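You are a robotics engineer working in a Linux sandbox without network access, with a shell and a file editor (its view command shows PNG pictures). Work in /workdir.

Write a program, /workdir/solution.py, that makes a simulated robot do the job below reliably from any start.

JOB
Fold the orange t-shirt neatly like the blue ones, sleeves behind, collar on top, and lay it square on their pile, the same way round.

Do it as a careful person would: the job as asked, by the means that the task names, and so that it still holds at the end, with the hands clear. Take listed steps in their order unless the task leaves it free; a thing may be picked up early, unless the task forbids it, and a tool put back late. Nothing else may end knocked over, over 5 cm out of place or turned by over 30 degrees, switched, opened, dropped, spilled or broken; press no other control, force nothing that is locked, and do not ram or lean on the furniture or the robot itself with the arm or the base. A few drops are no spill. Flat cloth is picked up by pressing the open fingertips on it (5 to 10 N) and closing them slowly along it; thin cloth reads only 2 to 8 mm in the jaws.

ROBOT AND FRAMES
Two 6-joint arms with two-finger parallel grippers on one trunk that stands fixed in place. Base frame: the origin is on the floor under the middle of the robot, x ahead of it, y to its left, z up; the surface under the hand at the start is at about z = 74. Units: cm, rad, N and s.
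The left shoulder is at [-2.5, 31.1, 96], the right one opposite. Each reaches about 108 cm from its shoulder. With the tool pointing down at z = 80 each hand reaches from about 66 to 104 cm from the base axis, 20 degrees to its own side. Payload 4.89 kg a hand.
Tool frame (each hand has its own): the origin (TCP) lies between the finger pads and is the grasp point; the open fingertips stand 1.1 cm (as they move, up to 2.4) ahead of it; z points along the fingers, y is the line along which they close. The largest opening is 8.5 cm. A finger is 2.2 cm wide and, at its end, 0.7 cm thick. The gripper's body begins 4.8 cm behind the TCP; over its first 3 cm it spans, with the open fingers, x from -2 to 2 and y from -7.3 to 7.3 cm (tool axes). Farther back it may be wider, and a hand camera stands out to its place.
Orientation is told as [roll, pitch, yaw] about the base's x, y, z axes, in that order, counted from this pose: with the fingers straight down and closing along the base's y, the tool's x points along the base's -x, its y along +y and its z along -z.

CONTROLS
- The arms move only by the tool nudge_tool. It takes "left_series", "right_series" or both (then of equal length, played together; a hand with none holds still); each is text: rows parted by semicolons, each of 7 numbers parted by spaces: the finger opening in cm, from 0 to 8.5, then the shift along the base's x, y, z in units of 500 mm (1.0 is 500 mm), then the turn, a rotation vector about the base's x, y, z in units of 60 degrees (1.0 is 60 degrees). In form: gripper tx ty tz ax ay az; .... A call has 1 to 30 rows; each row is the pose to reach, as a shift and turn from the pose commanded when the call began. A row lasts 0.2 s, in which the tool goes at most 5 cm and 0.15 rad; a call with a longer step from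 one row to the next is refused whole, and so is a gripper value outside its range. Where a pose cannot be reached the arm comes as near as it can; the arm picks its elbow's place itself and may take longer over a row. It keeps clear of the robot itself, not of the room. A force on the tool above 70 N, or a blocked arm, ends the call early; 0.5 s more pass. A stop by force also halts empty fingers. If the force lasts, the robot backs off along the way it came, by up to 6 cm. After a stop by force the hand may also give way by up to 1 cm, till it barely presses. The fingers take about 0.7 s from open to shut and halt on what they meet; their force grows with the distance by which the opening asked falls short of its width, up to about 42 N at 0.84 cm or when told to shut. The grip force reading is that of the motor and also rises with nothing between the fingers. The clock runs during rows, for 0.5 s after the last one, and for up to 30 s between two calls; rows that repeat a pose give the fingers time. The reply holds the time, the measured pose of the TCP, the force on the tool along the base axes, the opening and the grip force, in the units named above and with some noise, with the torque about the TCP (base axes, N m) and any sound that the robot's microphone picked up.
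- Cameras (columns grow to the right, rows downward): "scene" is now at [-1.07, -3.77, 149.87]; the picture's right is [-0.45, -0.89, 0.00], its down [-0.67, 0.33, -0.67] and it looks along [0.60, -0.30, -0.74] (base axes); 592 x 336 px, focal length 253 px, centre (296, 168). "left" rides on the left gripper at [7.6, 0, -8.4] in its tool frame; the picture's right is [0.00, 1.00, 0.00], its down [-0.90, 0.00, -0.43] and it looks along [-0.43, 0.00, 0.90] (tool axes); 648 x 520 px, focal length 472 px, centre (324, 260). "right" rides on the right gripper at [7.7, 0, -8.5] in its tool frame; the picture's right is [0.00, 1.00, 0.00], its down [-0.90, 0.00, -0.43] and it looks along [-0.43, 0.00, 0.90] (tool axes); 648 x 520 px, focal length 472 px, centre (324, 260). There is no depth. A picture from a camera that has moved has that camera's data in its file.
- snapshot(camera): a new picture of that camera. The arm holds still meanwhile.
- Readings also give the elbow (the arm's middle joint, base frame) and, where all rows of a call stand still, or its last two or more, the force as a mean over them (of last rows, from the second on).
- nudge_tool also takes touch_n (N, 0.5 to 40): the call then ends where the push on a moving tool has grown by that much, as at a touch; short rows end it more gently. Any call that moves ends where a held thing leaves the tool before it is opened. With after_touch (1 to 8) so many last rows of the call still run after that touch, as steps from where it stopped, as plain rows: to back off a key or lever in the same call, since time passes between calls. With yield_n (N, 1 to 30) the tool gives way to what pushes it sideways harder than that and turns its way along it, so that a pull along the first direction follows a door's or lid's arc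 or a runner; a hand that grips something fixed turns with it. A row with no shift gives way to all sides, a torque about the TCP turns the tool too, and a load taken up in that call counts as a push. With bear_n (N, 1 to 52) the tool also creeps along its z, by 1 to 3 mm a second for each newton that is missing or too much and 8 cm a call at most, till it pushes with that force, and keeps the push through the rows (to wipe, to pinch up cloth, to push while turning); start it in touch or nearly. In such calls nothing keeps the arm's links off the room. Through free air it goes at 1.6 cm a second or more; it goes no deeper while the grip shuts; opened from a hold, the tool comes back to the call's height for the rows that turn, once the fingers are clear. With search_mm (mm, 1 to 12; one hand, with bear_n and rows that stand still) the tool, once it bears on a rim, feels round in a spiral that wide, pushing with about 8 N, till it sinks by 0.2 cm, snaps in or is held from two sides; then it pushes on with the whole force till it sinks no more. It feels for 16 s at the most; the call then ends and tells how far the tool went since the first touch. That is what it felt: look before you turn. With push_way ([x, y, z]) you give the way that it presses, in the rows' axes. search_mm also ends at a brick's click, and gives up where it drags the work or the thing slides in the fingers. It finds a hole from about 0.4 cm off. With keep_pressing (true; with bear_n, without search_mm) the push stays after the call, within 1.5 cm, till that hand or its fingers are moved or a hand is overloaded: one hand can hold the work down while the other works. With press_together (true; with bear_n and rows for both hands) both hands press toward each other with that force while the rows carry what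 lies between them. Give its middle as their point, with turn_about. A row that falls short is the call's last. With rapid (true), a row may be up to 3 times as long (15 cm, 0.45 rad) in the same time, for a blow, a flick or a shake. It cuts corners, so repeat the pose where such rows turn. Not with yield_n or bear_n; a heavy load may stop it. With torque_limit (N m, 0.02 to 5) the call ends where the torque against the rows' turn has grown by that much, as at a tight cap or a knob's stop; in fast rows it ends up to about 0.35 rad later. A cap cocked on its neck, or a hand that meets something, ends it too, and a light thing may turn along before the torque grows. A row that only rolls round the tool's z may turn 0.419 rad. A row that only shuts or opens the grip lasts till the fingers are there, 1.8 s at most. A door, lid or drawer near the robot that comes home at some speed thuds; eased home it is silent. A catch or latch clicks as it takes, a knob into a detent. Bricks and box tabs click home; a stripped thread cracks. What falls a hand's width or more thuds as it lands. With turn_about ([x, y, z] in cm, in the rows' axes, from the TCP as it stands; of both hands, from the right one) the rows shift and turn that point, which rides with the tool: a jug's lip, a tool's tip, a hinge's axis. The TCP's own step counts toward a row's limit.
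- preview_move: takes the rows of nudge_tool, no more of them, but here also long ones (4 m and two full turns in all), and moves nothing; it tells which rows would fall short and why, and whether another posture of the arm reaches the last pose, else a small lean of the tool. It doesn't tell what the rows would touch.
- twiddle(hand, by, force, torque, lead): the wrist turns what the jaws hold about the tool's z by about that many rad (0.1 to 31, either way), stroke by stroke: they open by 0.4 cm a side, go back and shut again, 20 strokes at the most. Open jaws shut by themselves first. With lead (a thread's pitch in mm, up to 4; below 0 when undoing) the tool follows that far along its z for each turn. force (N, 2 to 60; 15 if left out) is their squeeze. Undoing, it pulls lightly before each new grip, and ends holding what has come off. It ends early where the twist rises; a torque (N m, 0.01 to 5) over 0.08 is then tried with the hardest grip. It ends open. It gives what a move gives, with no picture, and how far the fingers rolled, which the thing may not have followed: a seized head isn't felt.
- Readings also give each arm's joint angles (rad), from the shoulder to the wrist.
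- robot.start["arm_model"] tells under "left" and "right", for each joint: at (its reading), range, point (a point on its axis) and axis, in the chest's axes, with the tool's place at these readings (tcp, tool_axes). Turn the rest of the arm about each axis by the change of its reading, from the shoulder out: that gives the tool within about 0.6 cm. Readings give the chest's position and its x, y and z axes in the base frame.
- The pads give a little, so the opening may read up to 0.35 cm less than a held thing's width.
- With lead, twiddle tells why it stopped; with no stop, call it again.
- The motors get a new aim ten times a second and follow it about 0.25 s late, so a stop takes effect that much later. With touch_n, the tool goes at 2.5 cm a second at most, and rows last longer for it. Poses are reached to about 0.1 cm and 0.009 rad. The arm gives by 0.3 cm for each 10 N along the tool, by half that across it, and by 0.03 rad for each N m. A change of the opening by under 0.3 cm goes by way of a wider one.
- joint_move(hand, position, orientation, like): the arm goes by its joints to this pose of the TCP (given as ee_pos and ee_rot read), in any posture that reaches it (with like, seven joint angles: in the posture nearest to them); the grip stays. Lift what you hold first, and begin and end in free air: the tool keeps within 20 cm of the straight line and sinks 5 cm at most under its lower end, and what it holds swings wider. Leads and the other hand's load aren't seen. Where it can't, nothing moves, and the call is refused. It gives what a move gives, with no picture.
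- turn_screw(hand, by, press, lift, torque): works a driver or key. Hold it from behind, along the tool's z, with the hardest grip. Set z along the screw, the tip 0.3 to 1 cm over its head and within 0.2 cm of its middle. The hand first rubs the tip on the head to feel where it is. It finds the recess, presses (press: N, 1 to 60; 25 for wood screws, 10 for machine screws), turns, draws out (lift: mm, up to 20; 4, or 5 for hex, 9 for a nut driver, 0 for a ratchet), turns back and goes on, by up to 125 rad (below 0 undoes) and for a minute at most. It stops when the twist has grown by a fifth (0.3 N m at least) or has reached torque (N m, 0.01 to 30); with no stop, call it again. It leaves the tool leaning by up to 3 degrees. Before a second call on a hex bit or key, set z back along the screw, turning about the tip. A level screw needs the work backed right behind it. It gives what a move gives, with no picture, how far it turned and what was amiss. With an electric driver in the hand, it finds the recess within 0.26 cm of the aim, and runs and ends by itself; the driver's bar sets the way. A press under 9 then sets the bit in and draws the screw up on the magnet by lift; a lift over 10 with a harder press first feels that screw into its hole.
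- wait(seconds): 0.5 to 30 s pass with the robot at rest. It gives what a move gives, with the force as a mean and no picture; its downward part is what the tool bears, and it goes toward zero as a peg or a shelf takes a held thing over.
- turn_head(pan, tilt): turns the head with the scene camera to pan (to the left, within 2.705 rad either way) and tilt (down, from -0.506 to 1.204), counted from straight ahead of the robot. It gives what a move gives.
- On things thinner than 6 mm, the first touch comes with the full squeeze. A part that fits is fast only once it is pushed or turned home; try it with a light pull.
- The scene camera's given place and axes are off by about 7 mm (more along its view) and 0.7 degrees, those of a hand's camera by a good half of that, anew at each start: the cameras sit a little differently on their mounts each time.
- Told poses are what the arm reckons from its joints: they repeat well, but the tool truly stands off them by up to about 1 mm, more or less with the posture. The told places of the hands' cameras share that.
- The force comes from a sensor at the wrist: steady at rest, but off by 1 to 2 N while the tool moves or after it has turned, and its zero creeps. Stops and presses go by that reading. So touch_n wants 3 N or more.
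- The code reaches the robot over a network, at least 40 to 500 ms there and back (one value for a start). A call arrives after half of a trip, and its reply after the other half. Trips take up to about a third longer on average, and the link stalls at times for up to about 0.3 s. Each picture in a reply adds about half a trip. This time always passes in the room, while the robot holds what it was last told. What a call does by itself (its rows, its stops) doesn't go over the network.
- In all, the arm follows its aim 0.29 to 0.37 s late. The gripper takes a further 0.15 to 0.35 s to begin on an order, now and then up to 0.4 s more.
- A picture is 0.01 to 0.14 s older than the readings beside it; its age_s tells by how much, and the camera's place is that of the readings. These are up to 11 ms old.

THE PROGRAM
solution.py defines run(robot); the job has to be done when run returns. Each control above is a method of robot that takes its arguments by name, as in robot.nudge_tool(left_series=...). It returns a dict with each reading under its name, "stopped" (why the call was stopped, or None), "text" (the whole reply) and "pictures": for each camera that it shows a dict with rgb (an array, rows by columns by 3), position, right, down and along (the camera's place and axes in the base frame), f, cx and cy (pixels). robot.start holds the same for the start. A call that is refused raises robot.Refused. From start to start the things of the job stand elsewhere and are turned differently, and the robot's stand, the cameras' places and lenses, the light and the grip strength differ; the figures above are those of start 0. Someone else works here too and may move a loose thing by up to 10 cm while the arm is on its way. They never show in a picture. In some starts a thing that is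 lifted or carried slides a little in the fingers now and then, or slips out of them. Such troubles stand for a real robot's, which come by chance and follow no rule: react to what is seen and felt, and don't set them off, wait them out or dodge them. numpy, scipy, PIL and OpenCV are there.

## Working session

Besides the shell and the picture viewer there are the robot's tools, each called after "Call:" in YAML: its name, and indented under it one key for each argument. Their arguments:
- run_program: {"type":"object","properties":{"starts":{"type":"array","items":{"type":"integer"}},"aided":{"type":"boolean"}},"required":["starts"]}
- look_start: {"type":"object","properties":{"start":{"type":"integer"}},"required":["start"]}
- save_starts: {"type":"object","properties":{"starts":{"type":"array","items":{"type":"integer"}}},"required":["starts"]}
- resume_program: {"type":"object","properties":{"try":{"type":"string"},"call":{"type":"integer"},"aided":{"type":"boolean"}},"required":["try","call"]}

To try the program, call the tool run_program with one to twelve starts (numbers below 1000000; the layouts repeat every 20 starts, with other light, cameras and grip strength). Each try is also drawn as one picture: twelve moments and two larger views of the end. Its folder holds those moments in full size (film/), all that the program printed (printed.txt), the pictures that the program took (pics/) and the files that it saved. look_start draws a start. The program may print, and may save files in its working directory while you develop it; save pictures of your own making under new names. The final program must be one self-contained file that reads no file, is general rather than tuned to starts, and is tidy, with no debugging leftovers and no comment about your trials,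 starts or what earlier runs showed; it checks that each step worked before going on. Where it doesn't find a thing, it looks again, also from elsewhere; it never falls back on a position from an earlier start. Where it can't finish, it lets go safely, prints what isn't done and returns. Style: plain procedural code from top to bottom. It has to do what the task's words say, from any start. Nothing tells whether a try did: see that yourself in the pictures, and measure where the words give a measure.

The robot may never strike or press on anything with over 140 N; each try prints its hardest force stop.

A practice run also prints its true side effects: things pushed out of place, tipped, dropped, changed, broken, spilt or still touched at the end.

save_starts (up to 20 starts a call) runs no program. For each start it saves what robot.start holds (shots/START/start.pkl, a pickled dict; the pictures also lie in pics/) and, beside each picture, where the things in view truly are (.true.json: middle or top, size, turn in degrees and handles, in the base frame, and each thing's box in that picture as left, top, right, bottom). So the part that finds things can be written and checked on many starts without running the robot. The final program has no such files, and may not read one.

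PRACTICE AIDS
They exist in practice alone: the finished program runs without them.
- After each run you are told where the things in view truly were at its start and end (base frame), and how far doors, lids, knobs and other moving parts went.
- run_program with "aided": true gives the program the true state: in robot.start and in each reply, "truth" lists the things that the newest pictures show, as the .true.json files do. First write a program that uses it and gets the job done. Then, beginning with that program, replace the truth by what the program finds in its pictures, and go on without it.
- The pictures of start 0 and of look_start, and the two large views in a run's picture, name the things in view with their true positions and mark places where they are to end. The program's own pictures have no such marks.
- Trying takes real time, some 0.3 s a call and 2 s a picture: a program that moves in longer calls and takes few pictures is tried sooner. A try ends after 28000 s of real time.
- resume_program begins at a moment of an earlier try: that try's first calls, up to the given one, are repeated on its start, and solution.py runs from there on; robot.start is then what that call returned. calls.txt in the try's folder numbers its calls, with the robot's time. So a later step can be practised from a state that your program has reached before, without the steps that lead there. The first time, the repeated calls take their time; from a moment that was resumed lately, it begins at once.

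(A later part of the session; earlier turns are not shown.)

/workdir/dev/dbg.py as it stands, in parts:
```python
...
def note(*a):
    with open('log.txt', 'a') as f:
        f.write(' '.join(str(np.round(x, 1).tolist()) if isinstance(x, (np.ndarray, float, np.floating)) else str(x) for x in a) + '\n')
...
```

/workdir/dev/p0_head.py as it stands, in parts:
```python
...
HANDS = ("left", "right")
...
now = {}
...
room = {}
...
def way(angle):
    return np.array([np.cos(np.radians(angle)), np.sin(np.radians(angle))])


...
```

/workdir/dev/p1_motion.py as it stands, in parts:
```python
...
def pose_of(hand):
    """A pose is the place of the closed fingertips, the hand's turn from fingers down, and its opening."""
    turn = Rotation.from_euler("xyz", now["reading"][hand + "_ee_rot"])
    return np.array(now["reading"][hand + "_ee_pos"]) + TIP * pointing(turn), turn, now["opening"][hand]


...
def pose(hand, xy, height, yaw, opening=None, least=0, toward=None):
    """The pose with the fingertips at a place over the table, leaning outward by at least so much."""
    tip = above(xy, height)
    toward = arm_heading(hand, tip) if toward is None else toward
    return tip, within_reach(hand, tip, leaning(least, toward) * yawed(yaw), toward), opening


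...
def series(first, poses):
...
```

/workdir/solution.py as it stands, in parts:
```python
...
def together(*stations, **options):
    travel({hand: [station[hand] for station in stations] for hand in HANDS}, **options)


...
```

```bash
cd /workdir/dev; cat p2_vision.py
```

```text
# ---------------------------------------------------------------- seeing

def plan_view(picture, height=0.4):
    """The picture projected on a level plane (rows along x, columns along y), with the table made mid grey."""
    xs, ys = (np.arange(a, b, 1 / PLAN_SCALE, dtype=np.float32) for a, b in zip(PLAN_FROM, PLAN_TO))
    eye = picture["position"]
    u, v, depth = (np.add.outer((xs - eye[0]) * a[0], (ys - eye[1]) * a[1] + (TABLE + height - eye[2]) * a[2])
                   for a in (picture["right"], picture["down"], picture["along"]))
    zoom = picture["f"] / np.maximum(depth, 0.01)
    view = cv2.remap(cv2.GaussianBlur(picture["rgb"].astype(np.float32), (0, 0), 0.7),
                     np.float32(u * zoom + picture["cx"] - 0.5), np.float32(v * zoom + picture["cy"] - 0.5),
                     cv2.INTER_LINEAR)
    some = view[::6, ::6].reshape(-1, 3)
    grey = some[(some.min(1) > 40) & (some.max(1) < 1.6 * some.min(1))]
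    return view * np.float32(128 / np.median(grey, 0)) if len(grey) > 20 else view


def colour_mask(view, colour):
    r, g, b = cv2.split(view + 6)
    if colour == "orange":
        mask = (r > 1.6 * g) & (r > 1.9 * b) & (r > 40)
    elif colour == "blue":
        mask = (b > 1.4 * r) & (b > 1.15 * g) & (b > 28) & (g < 140)
    else:
        mask = (g > 1.2 * r) & (g > 1.15 * b) & (g > 35)
    return cv2.morphologyEx(np.uint8(mask), cv2.MORPH_OPEN, np.ones((3, 3)))


def outline(view, *colours, least=60):
    """The border of the largest patch of these colours, as points in order; None if there is no such patch."""
    gap = 15 if "green" in colours else 1 + 2 * len(colours)
    mask = np.max([colour_mask(view, colour) for colour in colours], 0)
    mask = cv2.morphologyEx(mask, cv2.MORPH_CLOSE, np.ones((gap, gap)))
    borders = cv2.findContours(mask, cv2.RETR_EXTERNAL, cv2.CHAIN_APPROX_NONE)[0]
    border = max(borders, key=cv2.contourArea, default=None)
    if border is None or cv2.contourArea(border) < least * PLAN_SCALE ** 2:
        return None
    return border[:, 0, ::-1] / PLAN_SCALE + PLAN_FROM


def pixels(points):
    return np.int32(np.round((points - PLAN_FROM) * PLAN_SCALE))


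def touching(mask, points, within):
    """For each point, whether it is this near to the mask."""
    size = 1 + 2 * int(within * PLAN_SCALE)
    return cv2.dilate(np.uint8(mask), np.ones((size, size)))[tuple(pixels(points).T)] > 0


def depth_in(border, points):
    """How far each point lies inside a border; below zero outside it."""
    border = np.float32(border[::4])
    return np.array([cv2.pointPolygonTest(border, tuple(point), True) for point in points])


def area(points):
    return cv2.contourArea(np.float32(points))


def middle(points):
    m = cv2.moments(np.float32(points))
    return np.array([m["m10"], m["m01"]]) / m["m00"]


def farthest(points, direction, band=0.4):
    reach = points @ unit(direction)
    best = points[reach.argmax()]
    return points[(reach > reach.max() - band) & (np.linalg.norm(points - best, axis=1) < 3)].mean(0)


def polyline(corners, step=0.5):
    run = np.r_[0, np.cumsum(np.linalg.norm(np.diff(corners, axis=0), axis=1))]
    at = np.arange(0, run[-1], step)
    return np.c_[np.interp(at, run, corners[:, 0]), np.interp(at, run, corners[:, 1])]


def find_collar(border):
    """Match the shape of neck and shoulders: the point between the collar's tips, the way it faces, the misfit."""
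    top = HALF_SHIRT[:7] - [HALF_SHIRT[2, 0], 0]
    shape = polyline(np.r_[top[:0:-1] * [1, -1], top])
    shape = shape[abs(shape[:, 1]) < 19]
    tree = cKDTree(border)
    even = polyline(np.r_[border, border[:1]][::3], 1.0)
    guesses = []
    for a, b in zip(even, np.roll(even, -17, 0)):
        centre, angle = (a + b) / 2, heading(b - a) + 90
        if cv2.pointPolygonTest(np.float32(even), tuple(centre + 5 * way(angle)), False) > 0:
            angle += 180
        guesses.append([*centre, angle])

    def gaps(pose):
        return tree.query(shape @ axes(pose[2]) + pose[:2])[0]

    guesses.sort(key=lambda pose: np.mean(gaps(pose) ** 2))
    best = min((least_squares(gaps, pose, diff_step=1e-3, x_scale=[1, 1, 5], max_nfev=20) for pose in guesses[:4]),
               key=lambda fit: fit.cost)
    return best.x[:2], wrap(best.x[2]), np.sqrt(np.mean(best.fun ** 2))


def find_print(view, border):
    """The points of the pale print on the shirt's chest; None if it is not in sight."""
    inside = np.zeros(view.shape[:2], np.uint8)
    cv2.fillPoly(inside, [pixels(border)[:, ::-1].copy()], 1)
    inside = cv2.erode(inside, np.ones((15, 15))) > 0
    red, green, _ = np.median(view[inside], 0)
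    pale = np.argwhere(inside & (view[..., 1] > 1.55 * green) & (view[..., 0] > 0.9 * red))
    return pale / PLAN_SCALE + PLAN_FROM if len(pale) > 5 * PLAN_SCALE ** 2 else None


def faces_up(view, border, collar):
    """Whether the print shows, or the dark seam of the neckline, which hangs lower in front."""
    arcs = np.array([[on(collar, across ** 2 / 14 - low, across) for across in np.linspace(-3, 3, 31)]
                     for low in np.arange(4.4, 12, 0.2)])
    shade = np.log(view[..., 0][tuple(pixels(arcs).T)].mean(0) + 1)
    return find_print(view, border) is not None or (np.minimum(shade[:-6], shade[6:]) - shade[3:-3]).max() > 0.024


def find_hem(border):
    """The edge nearest to the robot: its middle, the heading from it into the shirt, and its width."""
    angle = 0
    for _ in range(3):
        local = border @ axes(angle).T
        along, across = local[local[:, 0] < local[:, 0].min() + 12].T
        centre, width = (across.max() + across.min()) / 2, np.ptp(across)
        inner = abs(across - centre) < 0.35 * width
        slope, level = np.polyfit(across[inner] - centre, along[inner], 1)
        place, angle = np.array([level, centre]) @ axes(angle), angle - np.degrees(np.arctan(slope))
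    return place, angle, width


def fit_box(border, near=0.0):
    """The rectangle round a folded shirt: its middle, the heading of its length (close to near), length and width."""
    angle = near + wrap(cv2.minAreaRect(np.float32(border))[2] - near, 90)
    for _ in range(2):
        local = border @ axes(angle).T
        low, high = local.min(0), local.max(0)
        centre, size = (low + high) / 2, high - low
        local -= centre
        flanks = [local[(abs(local[:, 0] + 1) < 0.36 * size[0]) & (s * local[:, 1] > 0)] for s in (1, -1)]
        lines = np.array([np.polyfit(*flank.T, 1) for flank in flanks])
        centre = np.array([centre[0], centre[1] + lines[:, 1].mean()]) @ axes(angle)
        angle += np.degrees(np.arctan(lines[:, 0].mean()))
    return centre, angle, size[0], lines[0, 1] - lines[1, 1]


def table_edge(view, pile, axis, nearest, widest, contrast):
    """The least x (axis 0) or y (axis 1) to which the table goes on in a band beside the pile: a step in colour."""
    low, high = pixels(pile.min(0) - nearest), pixels(pile.max(0))
    band = view.swapaxes(0, axis)[:max(low[axis], 0), max(low[1 - axis], 0):high[1 - axis]]
    rows = np.flatnonzero((band[..., 0] > 0).mean(1) > 0.9)[3:][-widest * PLAN_SCALE:]
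    if len(rows) < 8:
        return pile[:, axis].min() - 2 * nearest
    profile = np.log(np.median(band[rows], 1) + 1)
    steps = np.linalg.norm(profile[4:] - profile[:-4], axis=1)
    return PLAN_FROM[axis] + rows[steps.argmax() + 2 if steps.max() > contrast else 0] / PLAN_SCALE


def follow_pile(view, pile):
    """The pile's outline, shifted and turned to match what shows of the pile from under the shirt."""
    seen = outline(view, "blue", "orange")[::4]
    seen = seen[~touching(view.max(2) == 0, seen, 0.8) & (depth_in(pile, seen) > -15)]
    bare = ~touching(colour_mask(view, "orange"), seen, 0.4)
    centre = middle(pile)

    def gaps(move):
        depth = depth_in(pile, (seen - centre - move[:2]) @ axes(move[2]).T + centre)
        return np.r_[depth[bare], np.maximum(depth[~bare], 0), move * [0.5, 0.5, 0.2]]

    move = least_squares(lambda x: gaps(x - 100), np.full(3, 100.0), diff_step=1e-3, x_scale=[1, 1, 3],
                         loss="soft_l1", f_scale=0.5, max_nfev=25).x - 100
    return (pile - centre) @ axes(move[2]) + centre + move[:2]
```

```bash
cd /workdir/dev; cat sh.py; python3 sh.py 023; cat x_sl.py; cat dbg.py; cat x_full.py; cat res.py; cat sub.py; ls ../tries 2>/dev/null | tail -30; ls ..
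```

```text
from tops import *
exec(open('final_022.py').read().replace('def run(','def run_('))
def meas(f,z,near):
    v=plan_view(load(f),z); b=outline(v,'orange'); box=fit_box(b,near); l=within(box,b); p=within(box,find_print(v,b))
    e=l[(l[:,0]<0)&(abs(l[:,1])<box[3]/2-3)]; k=np.polyfit(e[:,1],e[:,0],1)
    tl=l[(l[:,1]>3)][:,0].max(); tr=l[(l[:,1]<-3)][:,0].max(); nk=l[(abs(l[:,1])<3)&(l[:,0]>0),0].mean()
    fl=[np.polyfit(*l[(abs(l[:,0]-(nk-17))<12)&(s*l[:,1]>8)].T,1) for s in (1,-1)]
    return [box[1],box[2],nk-k[1],box[3],np.degrees(k[0]),np.degrees(np.polyfit(p[:,1],p[:,0],1)[0]),np.degrees((tl-tr)/14),np.degrees(fl[0][0]),np.degrees(fl[1][0])]
T=[]
for run in sys.argv[1:]:
  for d in sorted(glob.glob(f'../runs/{run}_start*')):
    n=d.split('start')[1]; P=pics(run,n)
    if len(P)<10 or (os.path.exists(d+'/log.txt') and not os.path.exists(d+'/final.pkl')): continue
    T.append(meas(P[6],1,52)+meas(P[7],1.8,55)+meas(final(run,n),5.2,0)); t=T[-1]
    print('%3s'%n,' |'.join(' '.join('%5.1f'%x for x in t[i:i+9]) for i in (0,9,18)))
print('    '+' |'.join([' head   len   mid   wid  near print collr  left right']*3))
for nm,t in (('avg',np.mean(T,0)),('sd ',np.std(T,0))): print(nm,' |'.join(' '.join('%5.1f'%x for x in t[i:i+9]) for i in (0,9,18)))
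 40  53.9  68.5  66.6  25.5  -3.7   2.6  -2.4   1.8   0.6 | 51.7  36.7  35.0  28.0  -4.1   1.2  -3.2   0.5  -0.9 |  8.3  36.7  35.5  29.2   1.3   4.1   1.2   1.4  -1.8
 42  60.0  68.2  65.8  24.3  -1.3   4.7   3.5   2.2   2.9 | 63.4  36.6  34.9  25.2   3.2   5.1   3.2  -3.2   4.1 | -5.8  38.3  36.4  25.8   6.1   6.8   4.7  -2.1   2.9
 45  50.2  70.2  66.6  25.2 -10.7  -3.7  -5.4   1.7   1.7 | 47.5  36.3  33.8  28.4  -4.6  -5.6  -7.2  -1.5   1.3 |-13.9  35.9  34.5  29.4  -0.0  -1.5  -2.6  -0.7   0.3
 48  48.8  68.4  66.1  26.6  -0.1   3.3   3.1   2.1   0.7 | 48.8  37.1  35.0  29.8   1.8   3.2   3.1   0.8  -0.8 | -6.0  38.3  35.6  30.1   5.4   4.1   4.8   0.4  -0.4
 53  62.7  69.5  66.1  26.7  -7.3   2.9   2.9   0.4   1.1 | 63.7  35.2  33.3  28.7  -0.6   2.5   0.6  -0.5   0.6 | -0.1  36.6  34.1  29.5   3.9   6.1   4.0  -1.2   2.2
 54  61.2  69.5  66.8  25.4   1.7   5.8   1.8   8.5   1.4 | 61.9  36.7  35.0  29.8  -1.3   2.9   0.4  -1.0  -0.6 | -0.2  37.6  35.7  30.5   3.2   8.4   4.7   0.8  -2.4
 55  62.6  68.7  67.1  25.7   4.0   2.6   0.3   5.2   3.2 | 63.1  36.5  35.3  28.6  -0.5   4.9   1.1  -0.8   0.4 | -4.4  37.7  36.0  29.3   3.4   5.7   3.3  -1.1   0.4
 56  49.2  68.8  67.3  27.7  -3.3   1.2   0.9   4.0   2.6 | 52.4  36.1  34.6  30.5  -0.5  -0.1   1.5   2.6  -2.4 | -8.4  36.2  34.8  30.4   2.1   5.3   1.0   2.1  -1.4
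 57  49.9  69.8  67.5  26.2  -6.6  -4.5  -4.2   2.6   2.5 | 52.2  35.3  34.0  29.4   1.7  -2.0  -4.7   1.6  -1.5 | -6.6  36.6  34.8  29.5   4.4   0.2  -1.1   1.6  -1.4
 58  52.6  69.9  66.9  27.6  -8.8  -0.9  -1.9  -1.3  -1.2 | 51.8  36.3  33.9  29.2  -2.9  -3.1  -5.4  -1.7   1.0 |  6.4  36.2  34.8  29.5   2.2   1.4  -1.3  -1.4   1.0
 59  65.1  68.1  65.4  25.0  -1.2   2.3  -0.5   1.7   2.6 | 67.0  35.1  33.0  25.9   2.2   2.2  -0.9  -1.5   1.5 |  8.1  36.0  33.5  26.4   5.6   5.6   2.5  -0.3   0.5
     head   len   mid   wid  near print collr  left right | head   len   mid   wid  near print collr  left right | head   len   mid   wid  near print collr  left right
avg  56.0  69.1  66.6  26.0  -3.4   1.5  -0.2   2.6   1.7 | 56.7  36.2  34.3  28.5  -0.5   1.0  -1.0  -0.4   0.2 | -2.1  36.9  35.1  29.1   3.4   4.2   1.9  -0.0   0.0
sd    6.0   0.7   0.6   1.0   4.3   3.1   2.9   2.5   1.2 |  6.8   0.7   0.7   1.5   2.5   3.2   3.4   1.6   1.7 |  6.9   0.9   0.8   1.4   1.8   2.9   2.5   1.3   1.6

def trial():
    line = pile_box()[3] / 2 - 2; length = shoulder_edge(line) - 3
    x, y = max(room["front"] + 3, 37), room["left"] - 15
    lift = [{"left": pose("left", (x + 40, y), 38, -150, least=30), "right": pose("right", (x + 6, y - 14), 14, 10)},
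            pair(np.array([x + 18, y - 13]), 40, 52, 42, (-50, 40))]
    place, angle = strip_place()
    end = on((place, angle), (length + 2.8) / 2 - 65, line + 1)
    def held_at(across, height, span):
        return pair(on((end, angle), 0, across), angle, span, height, (angle - 90, angle))
    together(lift[0]); peek(); together(lift[1]); peek()
    together(held_at(3.5, 52, length - 2))
    span = stretch(4.5, 3.5); log('span', span - length); peek()
    for k in range(3):
        together(held_at(3.5, 52, span - 12), rest=1)
        together(held_at(3.5, 52, span - 0.7), step=14, rest=3, rapid=True)
        log('snap'); peek()
import time
T0 = time.time()
def note(*a):
    with open('log.txt', 'a') as f:
        f.write(' '.join(str(np.round(x, 1).tolist()) if isinstance(x, (np.ndarray, float, np.floating)) else str(x) for x in a) + '\n')
def log(tag, *a):
    r = now['reading']
    note('[%5.0f %5.1f] %-14s' % (time.time() - T0, r['clock'], tag), 'L', tip_of('left'), '%.2f' % r['left_width'], r['left_contact_force'], 'R', tip_of('right'), '%.2f' % r['right_width'], r['right_contact_force'], *a)
def peek(c='scene'):
    return now['robot'].snapshot(camera=c)['pictures'][c]
def layout():
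    v = np.r_[now['robot'].start['right_ee_pos'], now['robot'].start['left_ee_pos']]
    return min(LAYOUTS, key=lambda i: np.linalg.norm(v - LAYOUTS[i]))
def choose_variant():
    V.update(VARIANTS.get(layout(), {})); return '%s %s' % (layout(), VARIANTS.get(layout()))

real_attempt = attempt
def attempt():
    import pickle, traceback
    try:
        now['last attempt'] = True
        note('faults', real_attempt())
        r = now['robot'].snapshot(camera='right'); note('truth', r.get('truth'))
        pickle.dump(dict(r['pictures']['right']), open('final.pkl', 'wb'))
    except Exception as e:
        note(traceback.format_exc()[-700:]); log('trouble'); peek()
    try:
        if V['again']:
            log('again'); V['rounds'] = 4
            open_out(start_over()); log('reopened')
    except Exception as e:
        note(traceback.format_exc()[-700:]); log('trouble'); peek()
    return []
"""res.py RUN START trialfile [k=v ...]: builds a solution that goes on from a moment of that try."""
from tops import *
exec(open('variants.py').read())
run,n=sys.argv[1],int(sys.argv[2]); V.update(VARIANTS.get(n,{})); V.update({a.split('=')[0]:eval(a.split('=')[1]) for a in sys.argv[4:]})
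t=''.join(open(f).read() for f in ('p0_head.py','p1_motion.py','p2_vision.py','dbg.py'))+'V = %r\n'%V+''.join(open(f).read() for f in ('p3_steps.py','p4_pile.py'))
H={}; exec(t,H); P=pics(run,n)[1:3]; H['room']['shelf']=1e9; H['travel']=H['log']=lambda *a,**k:None; H['picture_from']=lambda c:load(P.pop(0)); H['now']['base']={'right':np.array([6,-42,96.]),'left':np.array([6,42,96.])}; H['survey']()
R={k:(v[::3].round(1).tolist() if isinstance(v,np.ndarray) else float(v)) for k,v in H['room'].items()}
t+=open(sys.argv[3]).read()+'''
def run(robot):
    now.update(robot=robot, reading=robot.start, base={'left': np.array([6., 42, 96]), 'right': np.array([6., -42, 96])})
    if 'left_ee_pos' not in robot.start: ask('wait', seconds=0.5)
    now['opening'] = {h: (0.0 if now['reading'][h + '_width'] < 2.5 else min(8.5, now['reading'][h + '_width'])) for h in HANDS}
    now['last attempt'] = True
    room.update({k: np.array(v) if isinstance(v, list) else v for k, v in %r.items()})
    try:
        trial()
    except Exception:
        import traceback
        print(traceback.format_exc()[-600:]); log('trouble'); peek()
'''%R
compile(t,'s','exec'); open('../solution.py','w').write(t)
def sub(f,a,b):
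    s=open(f).read(); assert s.count(a)==1,(f,a,s.count(a)); open(f,'w').write(s.replace(a,b))
def block(f,a,b,t):
    s=open(f).read(); i=s.index(a); j=s.index(b,i+1) if b else len(s); open(f,'w').write(s[:i]+t+s[j:])
dev
pics
runs
shots
solution.py
start0
```

```bash
cd /workdir/runs; tail -22 023_start52/log.txt | cut -c1-420; for d in 023_start*; do echo $d $(grep -E "^\[.*\] pinch" $d/log.txt | sed -n 5p | cut -c1-130) ; done; for d in 021_start* 020_start*; do echo $d $(grep -B1 -E "^\[.*\] package" $d/log.txt | head -1 | cut -c1-130) ; done
```

```text
[ 3807 241.2] lifted         L [34.9, -0.1, 121.6] 0.52 [-0.4, -1.4, -1.8] R [34.9, -66.4, 122.0] 0.52 [0.3, 1.7, -1.1]
[ 3844 243.7] diagonal       L [34.9, 3.2, 121.5] 0.52 [-0.3, -3.1, -1.1] R [34.8, -69.7, 122.0] 0.52 [0.0, 3.5, -1.2] 72.9
[ 4001 255.2] collar         L [39.9, 24.0, 106.0] 8.53 [0.7, 0.8, 0.6] R [38.0, -36.0, 144.6] 8.53 [-0.2, 2.6, -1.0] [48.1, -22.0] 149.7 6.3 1801.3 False
[ 4082 265.3] pinch          L [40.0, 24.0, 106.0] 8.53 [0.6, 1.3, 0.6] R [47.4, -37.7, 74.2] 0.48 [1.4, 3.4, 8.2] 0.0
[ 4259 275.3] trail          L [46.7, -5.1, 104.0] 8.53 [0.0, 0.4, 0.2] R [51.7, -59.0, 121.8] 0.44 [0.4, 3.3, -2.6] [13.0, -32.1]
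[ 4400 285.6] pinch          L [64.2, -41.3, 74.9] 0.68 [-0.4, -2.8, 11.8] R [51.7, -59.0, 121.8] 0.44 [0.3, 3.4, -2.6] -0.1
[ 4481 289.5] lifted         L [34.7, -0.0, 121.4] 0.60 [-0.4, -3.9, -1.4] R [34.8, -66.1, 122.0] 0.44 [0.0, 4.6, -0.4]
[ 4511 291.1] diagonal       L [34.6, 1.0, 121.4] 0.60 [0.2, -5.7, 0.0] R [34.7, -67.1, 122.0] 0.44 [-0.3, 5.9, -1.4] 68.2
[ 4653 303.6] collar         L [39.9, 23.9, 106.0] 8.53 [0.7, 1.0, 1.9] R [38.0, -35.9, 144.6] 8.53 [-0.6, 1.9, -0.1] [62.4, -47.4] -154.0 5.9 1463.5 False
[ 4717 313.6] pinch          L [39.9, 23.9, 106.0] 8.53 [0.7, 1.0, 1.2] R [60.9, -17.8, 74.4] 0.60 [1.0, 3.3, 8.2] -0.0
[ 4880 323.3] trouble        L [46.8, -5.1, 104.0] 8.53 [0.5, 0.5, 0.8] R [51.6, -59.2, 121.6] 0.60 [0.7, 3.6, -3.4] the shirt's end is not in sight
[ 5318 339.3] put down       L [40.0, 24.0, 106.0] 8.53 [0.7, 1.1, 1.7] R [45.8, -42.5, 91.0] 5.96 [-0.4, 0.6, -0.4]
[ 5341 342.6] collar         L [40.1, 24.0, 106.0] 8.53 [0.6, 1.2, 1.3] R [38.0, -36.0, 144.6] 8.53 [-0.4, 2.2, -0.4] [57.5, -44.8] -51.5 15.9 404.8 False
Traceback (most recent call last):
  File "solution.py", line 1057, in attempt
    open_out(start_over()); log('reopened')
    ~~~~~~~~^^^^^^^^^^^^^^
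  File "solution.py", line 641, in open_out
    raise Trouble("the shirt does not open out")
<run_path>.Trouble: the shirt does not open out

[ 5341 342.6] trouble        L [40.1, 24.0, 106.0] 8.53 [0.6, 1.2, 1.3] R [38.0, -36.0, 144.6] 8.53 [-0.4, 2.2, -0.4]
023_start40 [ 2841 137.6] pinch L [51.0, -33.8, 74.4] 0.60 [1.4, -1.2, 6.8] R [68.7, -45.0, 74.5] 0.69 [1.1, -1.0, 8.5] 0.1
023_start42 [ 2576 137.9] pinch L [53.5, -35.2, 74.4] 0.48 [0.2, -0.3, 8.4] R [71.0, -45.3, 74.4] 0.65 [0.5, 2.3, 8.1] 1.8
023_start45 [ 2801 150.1] pinch L [57.2, -20.5, 74.3] 0.47 [1.5, 0.3, 6.6] R [73.9, -32.7, 74.4] 0.65 [-2.3, -0.6, 7.7] 0.3
023_start48 [ 2472 133.2] pinch L [51.9, -21.9, 74.4] 0.77 [1.9, 0.3, 8.4] R [68.8, -36.6, 74.5] 0.77 [1.1, -0.7, 7.6] 0.6
023_start52 [ 2447 150.8] pinch L [40.0, 24.0, 106.1] 8.53 [-0.1, 0.6, -0.1] R [46.0, -50.0, 74.5] 0.76 [2.0, 3.1, 9.4] -0.3
023_start53 [ 2839 149.0] pinch L [56.8, -29.7, 74.5] 0.60 [0.2, -0.7, 9.2] R [76.6, -39.8, 74.5] 0.71 [8.2, -1.4, 9.3] 1.5
023_start54 [ 2592 147.7] pinch L [54.3, -37.5, 74.5] 0.72 [0.2, -1.5, 15.3] R [73.0, -46.2, 74.5] 0.76 [2.8, -0.3, 16.4] 7.8
023_start55 [ 2574 139.6] pinch L [51.2, -42.1, 74.5] 0.65 [1.1, -0.6, 12.5] R [70.5, -50.7, 74.5] 0.68 [1.2, -2.4, 10.5] 3.4
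023_start56 [ 2568 144.4] pinch L [54.0, -27.0, 74.5] 0.87 [1.7, -0.4, 7.2] R [72.5, -40.9, 74.2] 0.67 [-0.5, 0.4, 7.0] 0.5
023_start57 [ 2755 154.7] pinch L [53.9, -25.0, 74.3] 0.68 [0.9, -2.3, 7.4] R [70.6, -38.9, 74.5] 0.53 [1.4, 1.2, 6.2] 0.4
023_start58 [ 2625 135.8] pinch L [49.8, -32.3, 74.2] 0.40 [1.1, -2.3, 11.7] R [69.1, -45.2, 74.5] 0.67 [2.5, -1.0, 11.5] 5.5
023_start59 [ 2716 141.7] pinch L [56.4, -35.5, 74.4] 0.60 [0.6, -1.7, 7.6] R [75.0, -44.0, 74.4] 0.76 [4.8, -1.8, 7.2] 0.1
021_start40 [ 1638 130.8] pinch L [52.7, -35.1, 74.4] 0.69 [0.6, -0.3, 7.8] R [68.6, -46.4, 74.4] 0.69 [1.8, -1.3, 7.8] -0.4
021_start42
021_start44 [ 1623 133.9] pinch L [52.1, -23.0, 74.5] 0.55 [1.9, -1.2, 7.9] R [68.3, -36.6, 74.4] 0.65 [0.6, -3.2, 8.4] 0.5
021_start45 [ 1634 136.7] pinch L [57.9, -20.1, 74.4] 0.61 [0.6, 0.1, 8.0] R [73.9, -33.5, 74.4] 0.61 [-4.0, -2.2, 7.4] -0.1
021_start46 [ 1597 131.7] pinch L [54.6, -32.2, 74.5] 0.65 [-0.3, -1.1, 8.6] R [71.6, -43.8, 74.4] 0.68 [-0.4, -2.1, 8.7] 1.4
021_start48 [ 1539 123.5] pinch L [52.9, -24.5, 74.4] 0.64 [0.5, -1.6, 7.2] R [68.3, -37.6, 74.5] 0.67 [1.3, -2.1, 8.2] 0.4
021_start50 [ 1639 123.8] pinch L [51.3, -34.5, 74.4] 0.66 [-0.4, -2.1, 8.8] R [68.2, -47.4, 74.4] 0.53 [2.1, -2.8, 9.8] 2.2
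021_start51 [ 1788 122.9] pinch L [51.8, -40.0, 74.6] 0.72 [-0.2, -1.2, 7.3] R [68.7, -51.0, 74.4] 0.53 [-1.1, -3.7, 6.1] 0.3
021_start54 [ 1602 132.9] pinch L [54.9, -37.7, 74.5] 0.80 [1.7, -2.9, 16.3] R [72.0, -46.9, 74.5] 0.72 [4.3, -0.1, 15.6] 8.0
021_start55 [ 1594 126.0] pinch L [50.3, -41.0, 74.4] 0.88 [1.3, 0.0, 9.7] R [69.6, -50.9, 74.5] 0.77 [0.1, -2.4, 9.1] 3.2
021_start57 [ 1741 144.9] pinch L [53.6, -25.4, 74.5] 0.72 [2.1, 0.0, 7.6] R [69.5, -38.1, 74.4] 0.80 [0.4, 0.0, 8.5] 0.4
021_start59 [ 1667 137.0] pinch L [57.5, -35.3, 74.3] 0.48 [0.0, -0.8, 7.7] R [75.6, -43.9, 74.4] 0.60 [3.9, -1.6, 8.8] 1.2
020_start40 [ 1762 123.0] pinch L [53.5, -34.7, 74.4] 0.60 [1.6, 0.0, 7.5] R [69.8, -46.0, 74.5] 0.72 [0.5, -1.8, 8.1] 0.6
020_start42 [ 1788 137.2] pinch L [54.1, -37.6, 74.4] 0.68 [2.1, -0.2, 9.2] R [70.6, -47.7, 74.4] 0.75 [0.9, 1.8, 8.9] 1.4
020_start44 [ 1751 130.7] pinch L [57.3, -23.2, 74.5] 0.60 [0.1, -1.8, 7.0] R [73.2, -36.1, 74.4] 0.75 [2.1, -3.8, 7.5] 0.3
020_start45
020_start46 [ 1722 125.5] pinch L [55.9, -31.9, 74.4] 0.65 [0.3, -1.8, 8.4] R [71.7, -42.4, 74.5] 0.65 [0.0, -2.4, 9.1] 1.1
020_start47 [ 1818 129.5] pinch L [54.9, -26.9, 74.4] 0.64 [1.6, -1.5, 8.5] R [71.2, -40.6, 74.4] 0.67 [2.0, 2.1, 8.5] 0.8
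020_start48 [ 1694 124.3] pinch L [59.8, -25.7, 74.5] 0.64 [-0.7, 1.1, 8.0] R [72.5, -37.4, 74.6] 0.83 [0.9, 0.2, 8.7] 0.5
020_start49 [ 1864 134.6] pinch L [48.5, -46.5, 74.5] 0.68 [1.9, -0.3, 9.9] R [65.8, -55.1, 74.5] 0.59 [1.9, 0.2, 7.1] 0.7
020_start51 [ 1779 126.9] pinch L [50.7, -38.9, 74.5] 0.68 [0.9, 0.3, 5.7] R [69.4, -51.1, 74.3] 0.76 [-0.9, -4.0, 6.9] 0.4
020_start53 [ 1934 135.6] pinch L [59.3, -28.7, 74.4] 0.53 [1.5, 0.1, 9.0] R [78.7, -38.6, 74.4] 0.69 [7.0, 0.7, 8.7] 1.4
020_start55 [ 1741 127.4] pinch L [51.8, -41.4, 74.4] 0.48 [2.2, -1.3, 12.6] R [69.8, -51.5, 74.5] 0.59 [1.5, -1.7, 10.4] 3.4
020_start56 [ 1939 137.2] pinch L [56.2, -27.5, 74.6] 0.67 [-0.1, -1.3, 7.4] R [71.8, -40.6, 74.2] 0.36 [-0.6, 1.0, 7.1] 0.2
```

```bash
cd /workdir/runs; grep -n -A12 "] strip" 023_start52/log.txt | cut -c1-700; grep -n -B3 -A3 "fell short" 023_start52/log.txt | cut -c1-300 | head -20; sed -n 44,56p 023_start52/calls.txt | cut -c1-200
```

```text
20:[ 2370 126.0] strip          L [40.0, 24.0, 106.0] 8.53 [-0.2, 0.5, -0.5] R [38.0, -36.0, 144.5] 8.53 [-0.4, 2.6, -0.8] [60.1, -39.0] 57.5 68.9 25.1
21-[ 2370 126.0] measures       L [40.0, 24.0, 106.0] 8.53 [-0.2, 0.5, -0.5] R [38.0, -36.0, 144.5] 8.53 [-0.4, 2.6, -0.8] 1.4 -1.0 2.6 -2.2 17.1
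22-faults []
23-clock: 133.1 left_ee_pos: [51.28, -36.01, 81.89] left_ee_rot: [-0.007, -0.007, -0.567] left_contact_force: [0.3, 0.8, -0.5] left_moment: [-0.12, 0.05, 0.01] left_width: 6.0 left_grip_force: 0.0 left_joint angles: [0.895, 1.227, 0.0, 0.454, 1.689, 1.566, 0.326] left_elbow: [30.48, 10.4, 110.3] left h [51.3, -36.0, 75.0]
24-~~~~~~^^
25-  File "solution.py", line 1013, in attempt
26-    box, border = fold_in_half(box, border)
27-                  ~~~~~~~~~~~~^^^^^^^^^^^^^
28-  File "solution.py", line 764, in fold_in_half
29-    pinch({hand: (spots[hand], angle, angle - 90) for hand in HANDS}, opening=6, surface=0.4, even=True)
30-    ~~~~~^^^^^^^^^^^^^^^^^^^^^^^^^^^^^^^^^^^^^^^^^^^^^^^^^^^^^^^^^^^^^^^^^^^^^^^^^^^^^^^^^^^^^^^^^^^^^^^
31-  File "solution.py", line 224, in pinch
32-    travel({hand: poses[2:] for hand, poses in ways.items()})
32-    travel({hand: poses[2:] for hand, poses in ways.items()})
33-    ~~~~~~^^^^^^^^^^^^^^^^^^^^^^^^^^^^^^^^^^^^^^^^^^^^^^^^^^^
34-  File "solution.py", line 199, in travel
35:    raise Trouble(f"the {hand} hand fell short")
36:<run_path>.Trouble: the left hand fell short
37-
38-[ 2377 133.1] trouble        L [51.3, -36.0, 79.5] 6.00 [0.3, 0.8, -0.5] R [67.5, -46.4, 76.0] 6.04 [-0.2, 4.8, 0.3]
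39-[ 2378 133.1] again          L [51.3, -36.0, 79.5] 6.00 [0.3, 0.8, -0.5] R [67.5, -46.4, 76.0] 6.04 [-0.2, 4.8, 0.3]
44 126.0 s nudge_tool
45 126.2 s snapshot
46 129.8 s nudge_tool
47 132.1 s nudge_tool
48 133.1 s nudge_tool
49 133.2 s snapshot
50 135.0 s nudge_tool
51 136.5 s nudge_tool
52 141.0 s nudge_tool
53 141.2 s snapshot
54 145.8 s nudge_tool
55 146.9 s nudge_tool
56 150.8 s nudge_tool
```

```bash
cd /workdir/dev; cat > x_pv.py <<'E'

def run(robot):
    start = robot.start
    now.update(robot=robot, reading=start, opening={hand: 8.5 for hand in HANDS},
               base={hand: np.add(start["chest position"], start["arm_model"][hand]["point"][0]) for hand in HANDS})
    room["shelf"] = 87
    together({"left": pose("left", (51.3, -14), 22, -32.5, 6), "right": pose("right", (67.5, -46.4), 22, -32.5, 6)})
    first = True
    for L, angle in (((51.3, -36.0), 57.5), ((48.5, -46.5), 64), ((51, -42), 66), ((50, -32), 54), ((52, -22), 49)):
      for lean in (0, 8, 16):
        out = []
        for span in (16, 17.5, 19.3, 21, 23):
            L = np.array(L); R = L + span * way(angle - 90)
            rows = {"left": [pose("left", L, h, angle - 90, 6) for h in (18, 10, 3, 0.5)],
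                    "right": [pose("right", R, h, angle - 90, 6, lean, angle + 90) for h in (18, 10, 3, 0.5)]}
            r = robot.preview_move(**{h + '_series': series(pose_of(h), rows[h]) for h in HANDS})
            if first and span == 19.3: note(r['text']); first = False
            note(L, angle, lean, span, r['text'][:230].replace('\n', ' '))
E
cat p0_head.py p1_motion.py p2_vision.py dbg.py x_pv.py > ../solution.py
```

```text
(no output)
```

Call:
run_program:
  starts: [52]

```text
start 52: the program crashed; ended at 0 s after 0 calls; force stops 0; side effects: none; picture: runs/025_start52/film.png
truly, at the start (base frame, cm): orange t-shirt middle [55.7, -36.8, 78.4], its own corners (two of the hem, then the upper outer ends) [[46.3, -35.6, 74.4], [57.1, -35.2, 74.2], [45.1, -47.7, 75.2], [50.3, -29.5, 74.1]], the middle of its top edge [65.8, -42.3, 74.4], 12% lying open; green rag middle [67.7, 2.6, 76.1], its own corners [[68.2, 8.7, 74.2], [59.5, 5.1, 74.2], [75.1, 4.7, 76.4], [77.9, 3.9, 74.1]], 24% lying open
truly, at the end (base frame, cm): orange t-shirt middle [55.7, -36.8, 78.4], its own corners (two of the hem, then the upper outer ends) [[46.3, -35.6, 74.4], [57.1, -35.2, 74.2], [45.1, -47.7, 75.2], [50.3, -29.5, 74.1]], the middle of its top edge [65.8, -42.3, 74.4], 12% lying open; green rag middle [67.7, 2.6, 76.1], its own corners [[68.2, 8.7, 74.2], [59.5, 5.1, 74.2], [75.1, 4.7, 76.4], [77.9, 3.9, 74.1]], 24% lying open
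Traceback (most recent call last):
  File "solution.py", line 457, in run
    together({"left": pose("left", (51.3, -14), 22, -32.5, 6), "right": pose("right", (67.5, -46.4), 22, -32.5, 6)})
    ^^^^^^^^
NameError: name 'together' is not defined
```

```bash
cd /workdir; cp dev/final_022.py solution.py; cat runs/025_start52/log.txt | cut -c1-900 | head -30
```

```text
cat: runs/025_start52/log.txt: No such file or directory
```

```bash
cd /workdir/dev; (cat p0_head.py p1_motion.py p2_vision.py dbg.py p3_steps.py x_pv.py) > ../solution.py
```

```text
(no output)
```

Call:
run_program:
  starts: [52]
  aided: true

```text
start 52: the program ran to its end; ended at 12 s after 76 calls; force stops 0; side effects: none; picture: runs/026_start52/film.png
truly, at the start (base frame, cm): orange t-shirt middle [55.7, -36.8, 78.4], its own corners (two of the hem, then the upper outer ends) [[46.3, -35.6, 74.4], [57.1, -35.2, 74.2], [45.1, -47.7, 75.2], [50.3, -29.5, 74.1]], the middle of its top edge [65.8, -42.3, 74.4], 12% lying open; green rag middle [67.7, 2.6, 76.1], its own corners [[68.2, 8.7, 74.2], [59.5, 5.1, 74.2], [75.1, 4.7, 76.4], [77.9, 3.9, 74.1]], 24% lying open
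truly, at the end (base frame, cm): orange t-shirt middle [55.7, -36.8, 78.4], its own corners (two of the hem, then the upper outer ends) [[46.3, -35.6, 74.4], [57.1, -35.2, 74.2], [45.1, -47.7, 75.2], [50.3, -29.5, 74.1]], the middle of its top edge [65.8, -42.3, 74.4], 12% lying open; green rag middle [67.7, 2.6, 76.1], its own corners [[68.2, 8.7, 74.2], [59.5, 5.1, 74.2], [75.1, 4.7, 76.4], [77.9, 3.9, 74.1]], 24% lying open
```

```bash
cd /workdir; cp dev/final_022.py solution.py; cat runs/026_start52/log.txt | cut -c1-700 | head -22
```

```text
[51.3, -36.0] 57.5 0 16 left hand would fall short: row 2 (row 2: the arm would meet the other arm; short by 7.1 cm and 0.07 rad; another posture of the arm reaches the last pose) right hand would fall short: row 2 (row 2: the arm would meet the other ar
[51.3, -36.0] 57.5 0 17.5 left hand would fall short: row 2, 3 (row 2: the arm would meet the other arm; short by 3.1 cm and 0.035 rad; another posture of the arm reaches the last pose) right hand would fall short: row 2, 3 (row 2: the arm would meet the o
left hand would fall short: row 3, 4 (row 3: the arm would meet the other arm; short by 1.5 cm and 0.0 rad; another posture of the arm reaches the last pose)
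[51.3, -36.0] 57.5 0 19.3 left hand would fall short: row 3, 4 (row 3: the arm would meet the other arm; short by 1.5 cm and 0.0 rad; another posture of the arm reaches the last pose)
[51.3, -36.0] 57.5 0 21 every row is in reach
[51.3, -36.0] 57.5 0 23 every row is in reach
[51.3, -36.0] 57.5 8 16 every row is in reach
[51.3, -36.0] 57.5 8 17.5 every row is in reach
[51.3, -36.0] 57.5 8 19.3 every row is in reach
[51.3, -36.0] 57.5 8 21 every row is in reach
[51.3, -36.0] 57.5 8 23 every row is in reach
[51.3, -36.0] 57.5 16 16 every row is in reach
[51.3, -36.0] 57.5 16 17.5 every row is in reach
[51.3, -36.0] 57.5 16 19.3 every row is in reach
[51.3, -36.0] 57.5 16 21 every row is in reach
[51.3, -36.0] 57.5 16 23 every row is in reach
[48.5, -46.5] 64 0 16 every row is in reach
[48.5, -46.5] 64 0 17.5 every row is in reach
[48.5, -46.5] 64 0 19.3 every row is in reach
[48.5, -46.5] 64 0 21 every row is in reach
[48.5, -46.5] 64 0 23 every row is in reach
[48.5, -46.5] 64 8 16 every row is in reach
```

```bash
cd /workdir; grep -v "every row" runs/026_start52/log.txt | cut -c1-170
```

```text
[51.3, -36.0] 57.5 0 16 left hand would fall short: row 2 (row 2: the arm would meet the other arm; short by 7.1 cm and 0.07 rad; another posture of the arm reaches the l
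[51.3, -36.0] 57.5 0 17.5 left hand would fall short: row 2, 3 (row 2: the arm would meet the other arm; short by 3.1 cm and 0.035 rad; another posture of the arm reaches
left hand would fall short: row 3, 4 (row 3: the arm would meet the other arm; short by 1.5 cm and 0.0 rad; another posture of the arm reaches the last pose)
[51.3, -36.0] 57.5 0 19.3 left hand would fall short: row 3, 4 (row 3: the arm would meet the other arm; short by 1.5 cm and 0.0 rad; another posture of the arm reaches t
[50, -32] 54 0 16 left hand would fall short: row 1, 2, 3 (row 1: the arm would meet the other arm; short by 1.4 cm and 0.0 rad; another posture of the arm reaches the la
[50, -32] 54 0 17.5 left hand would fall short: row 1, 2, 3 (row 1: the arm would meet the other arm; short by 0.7 cm and 0.0 rad; another posture of the arm reaches the 
```

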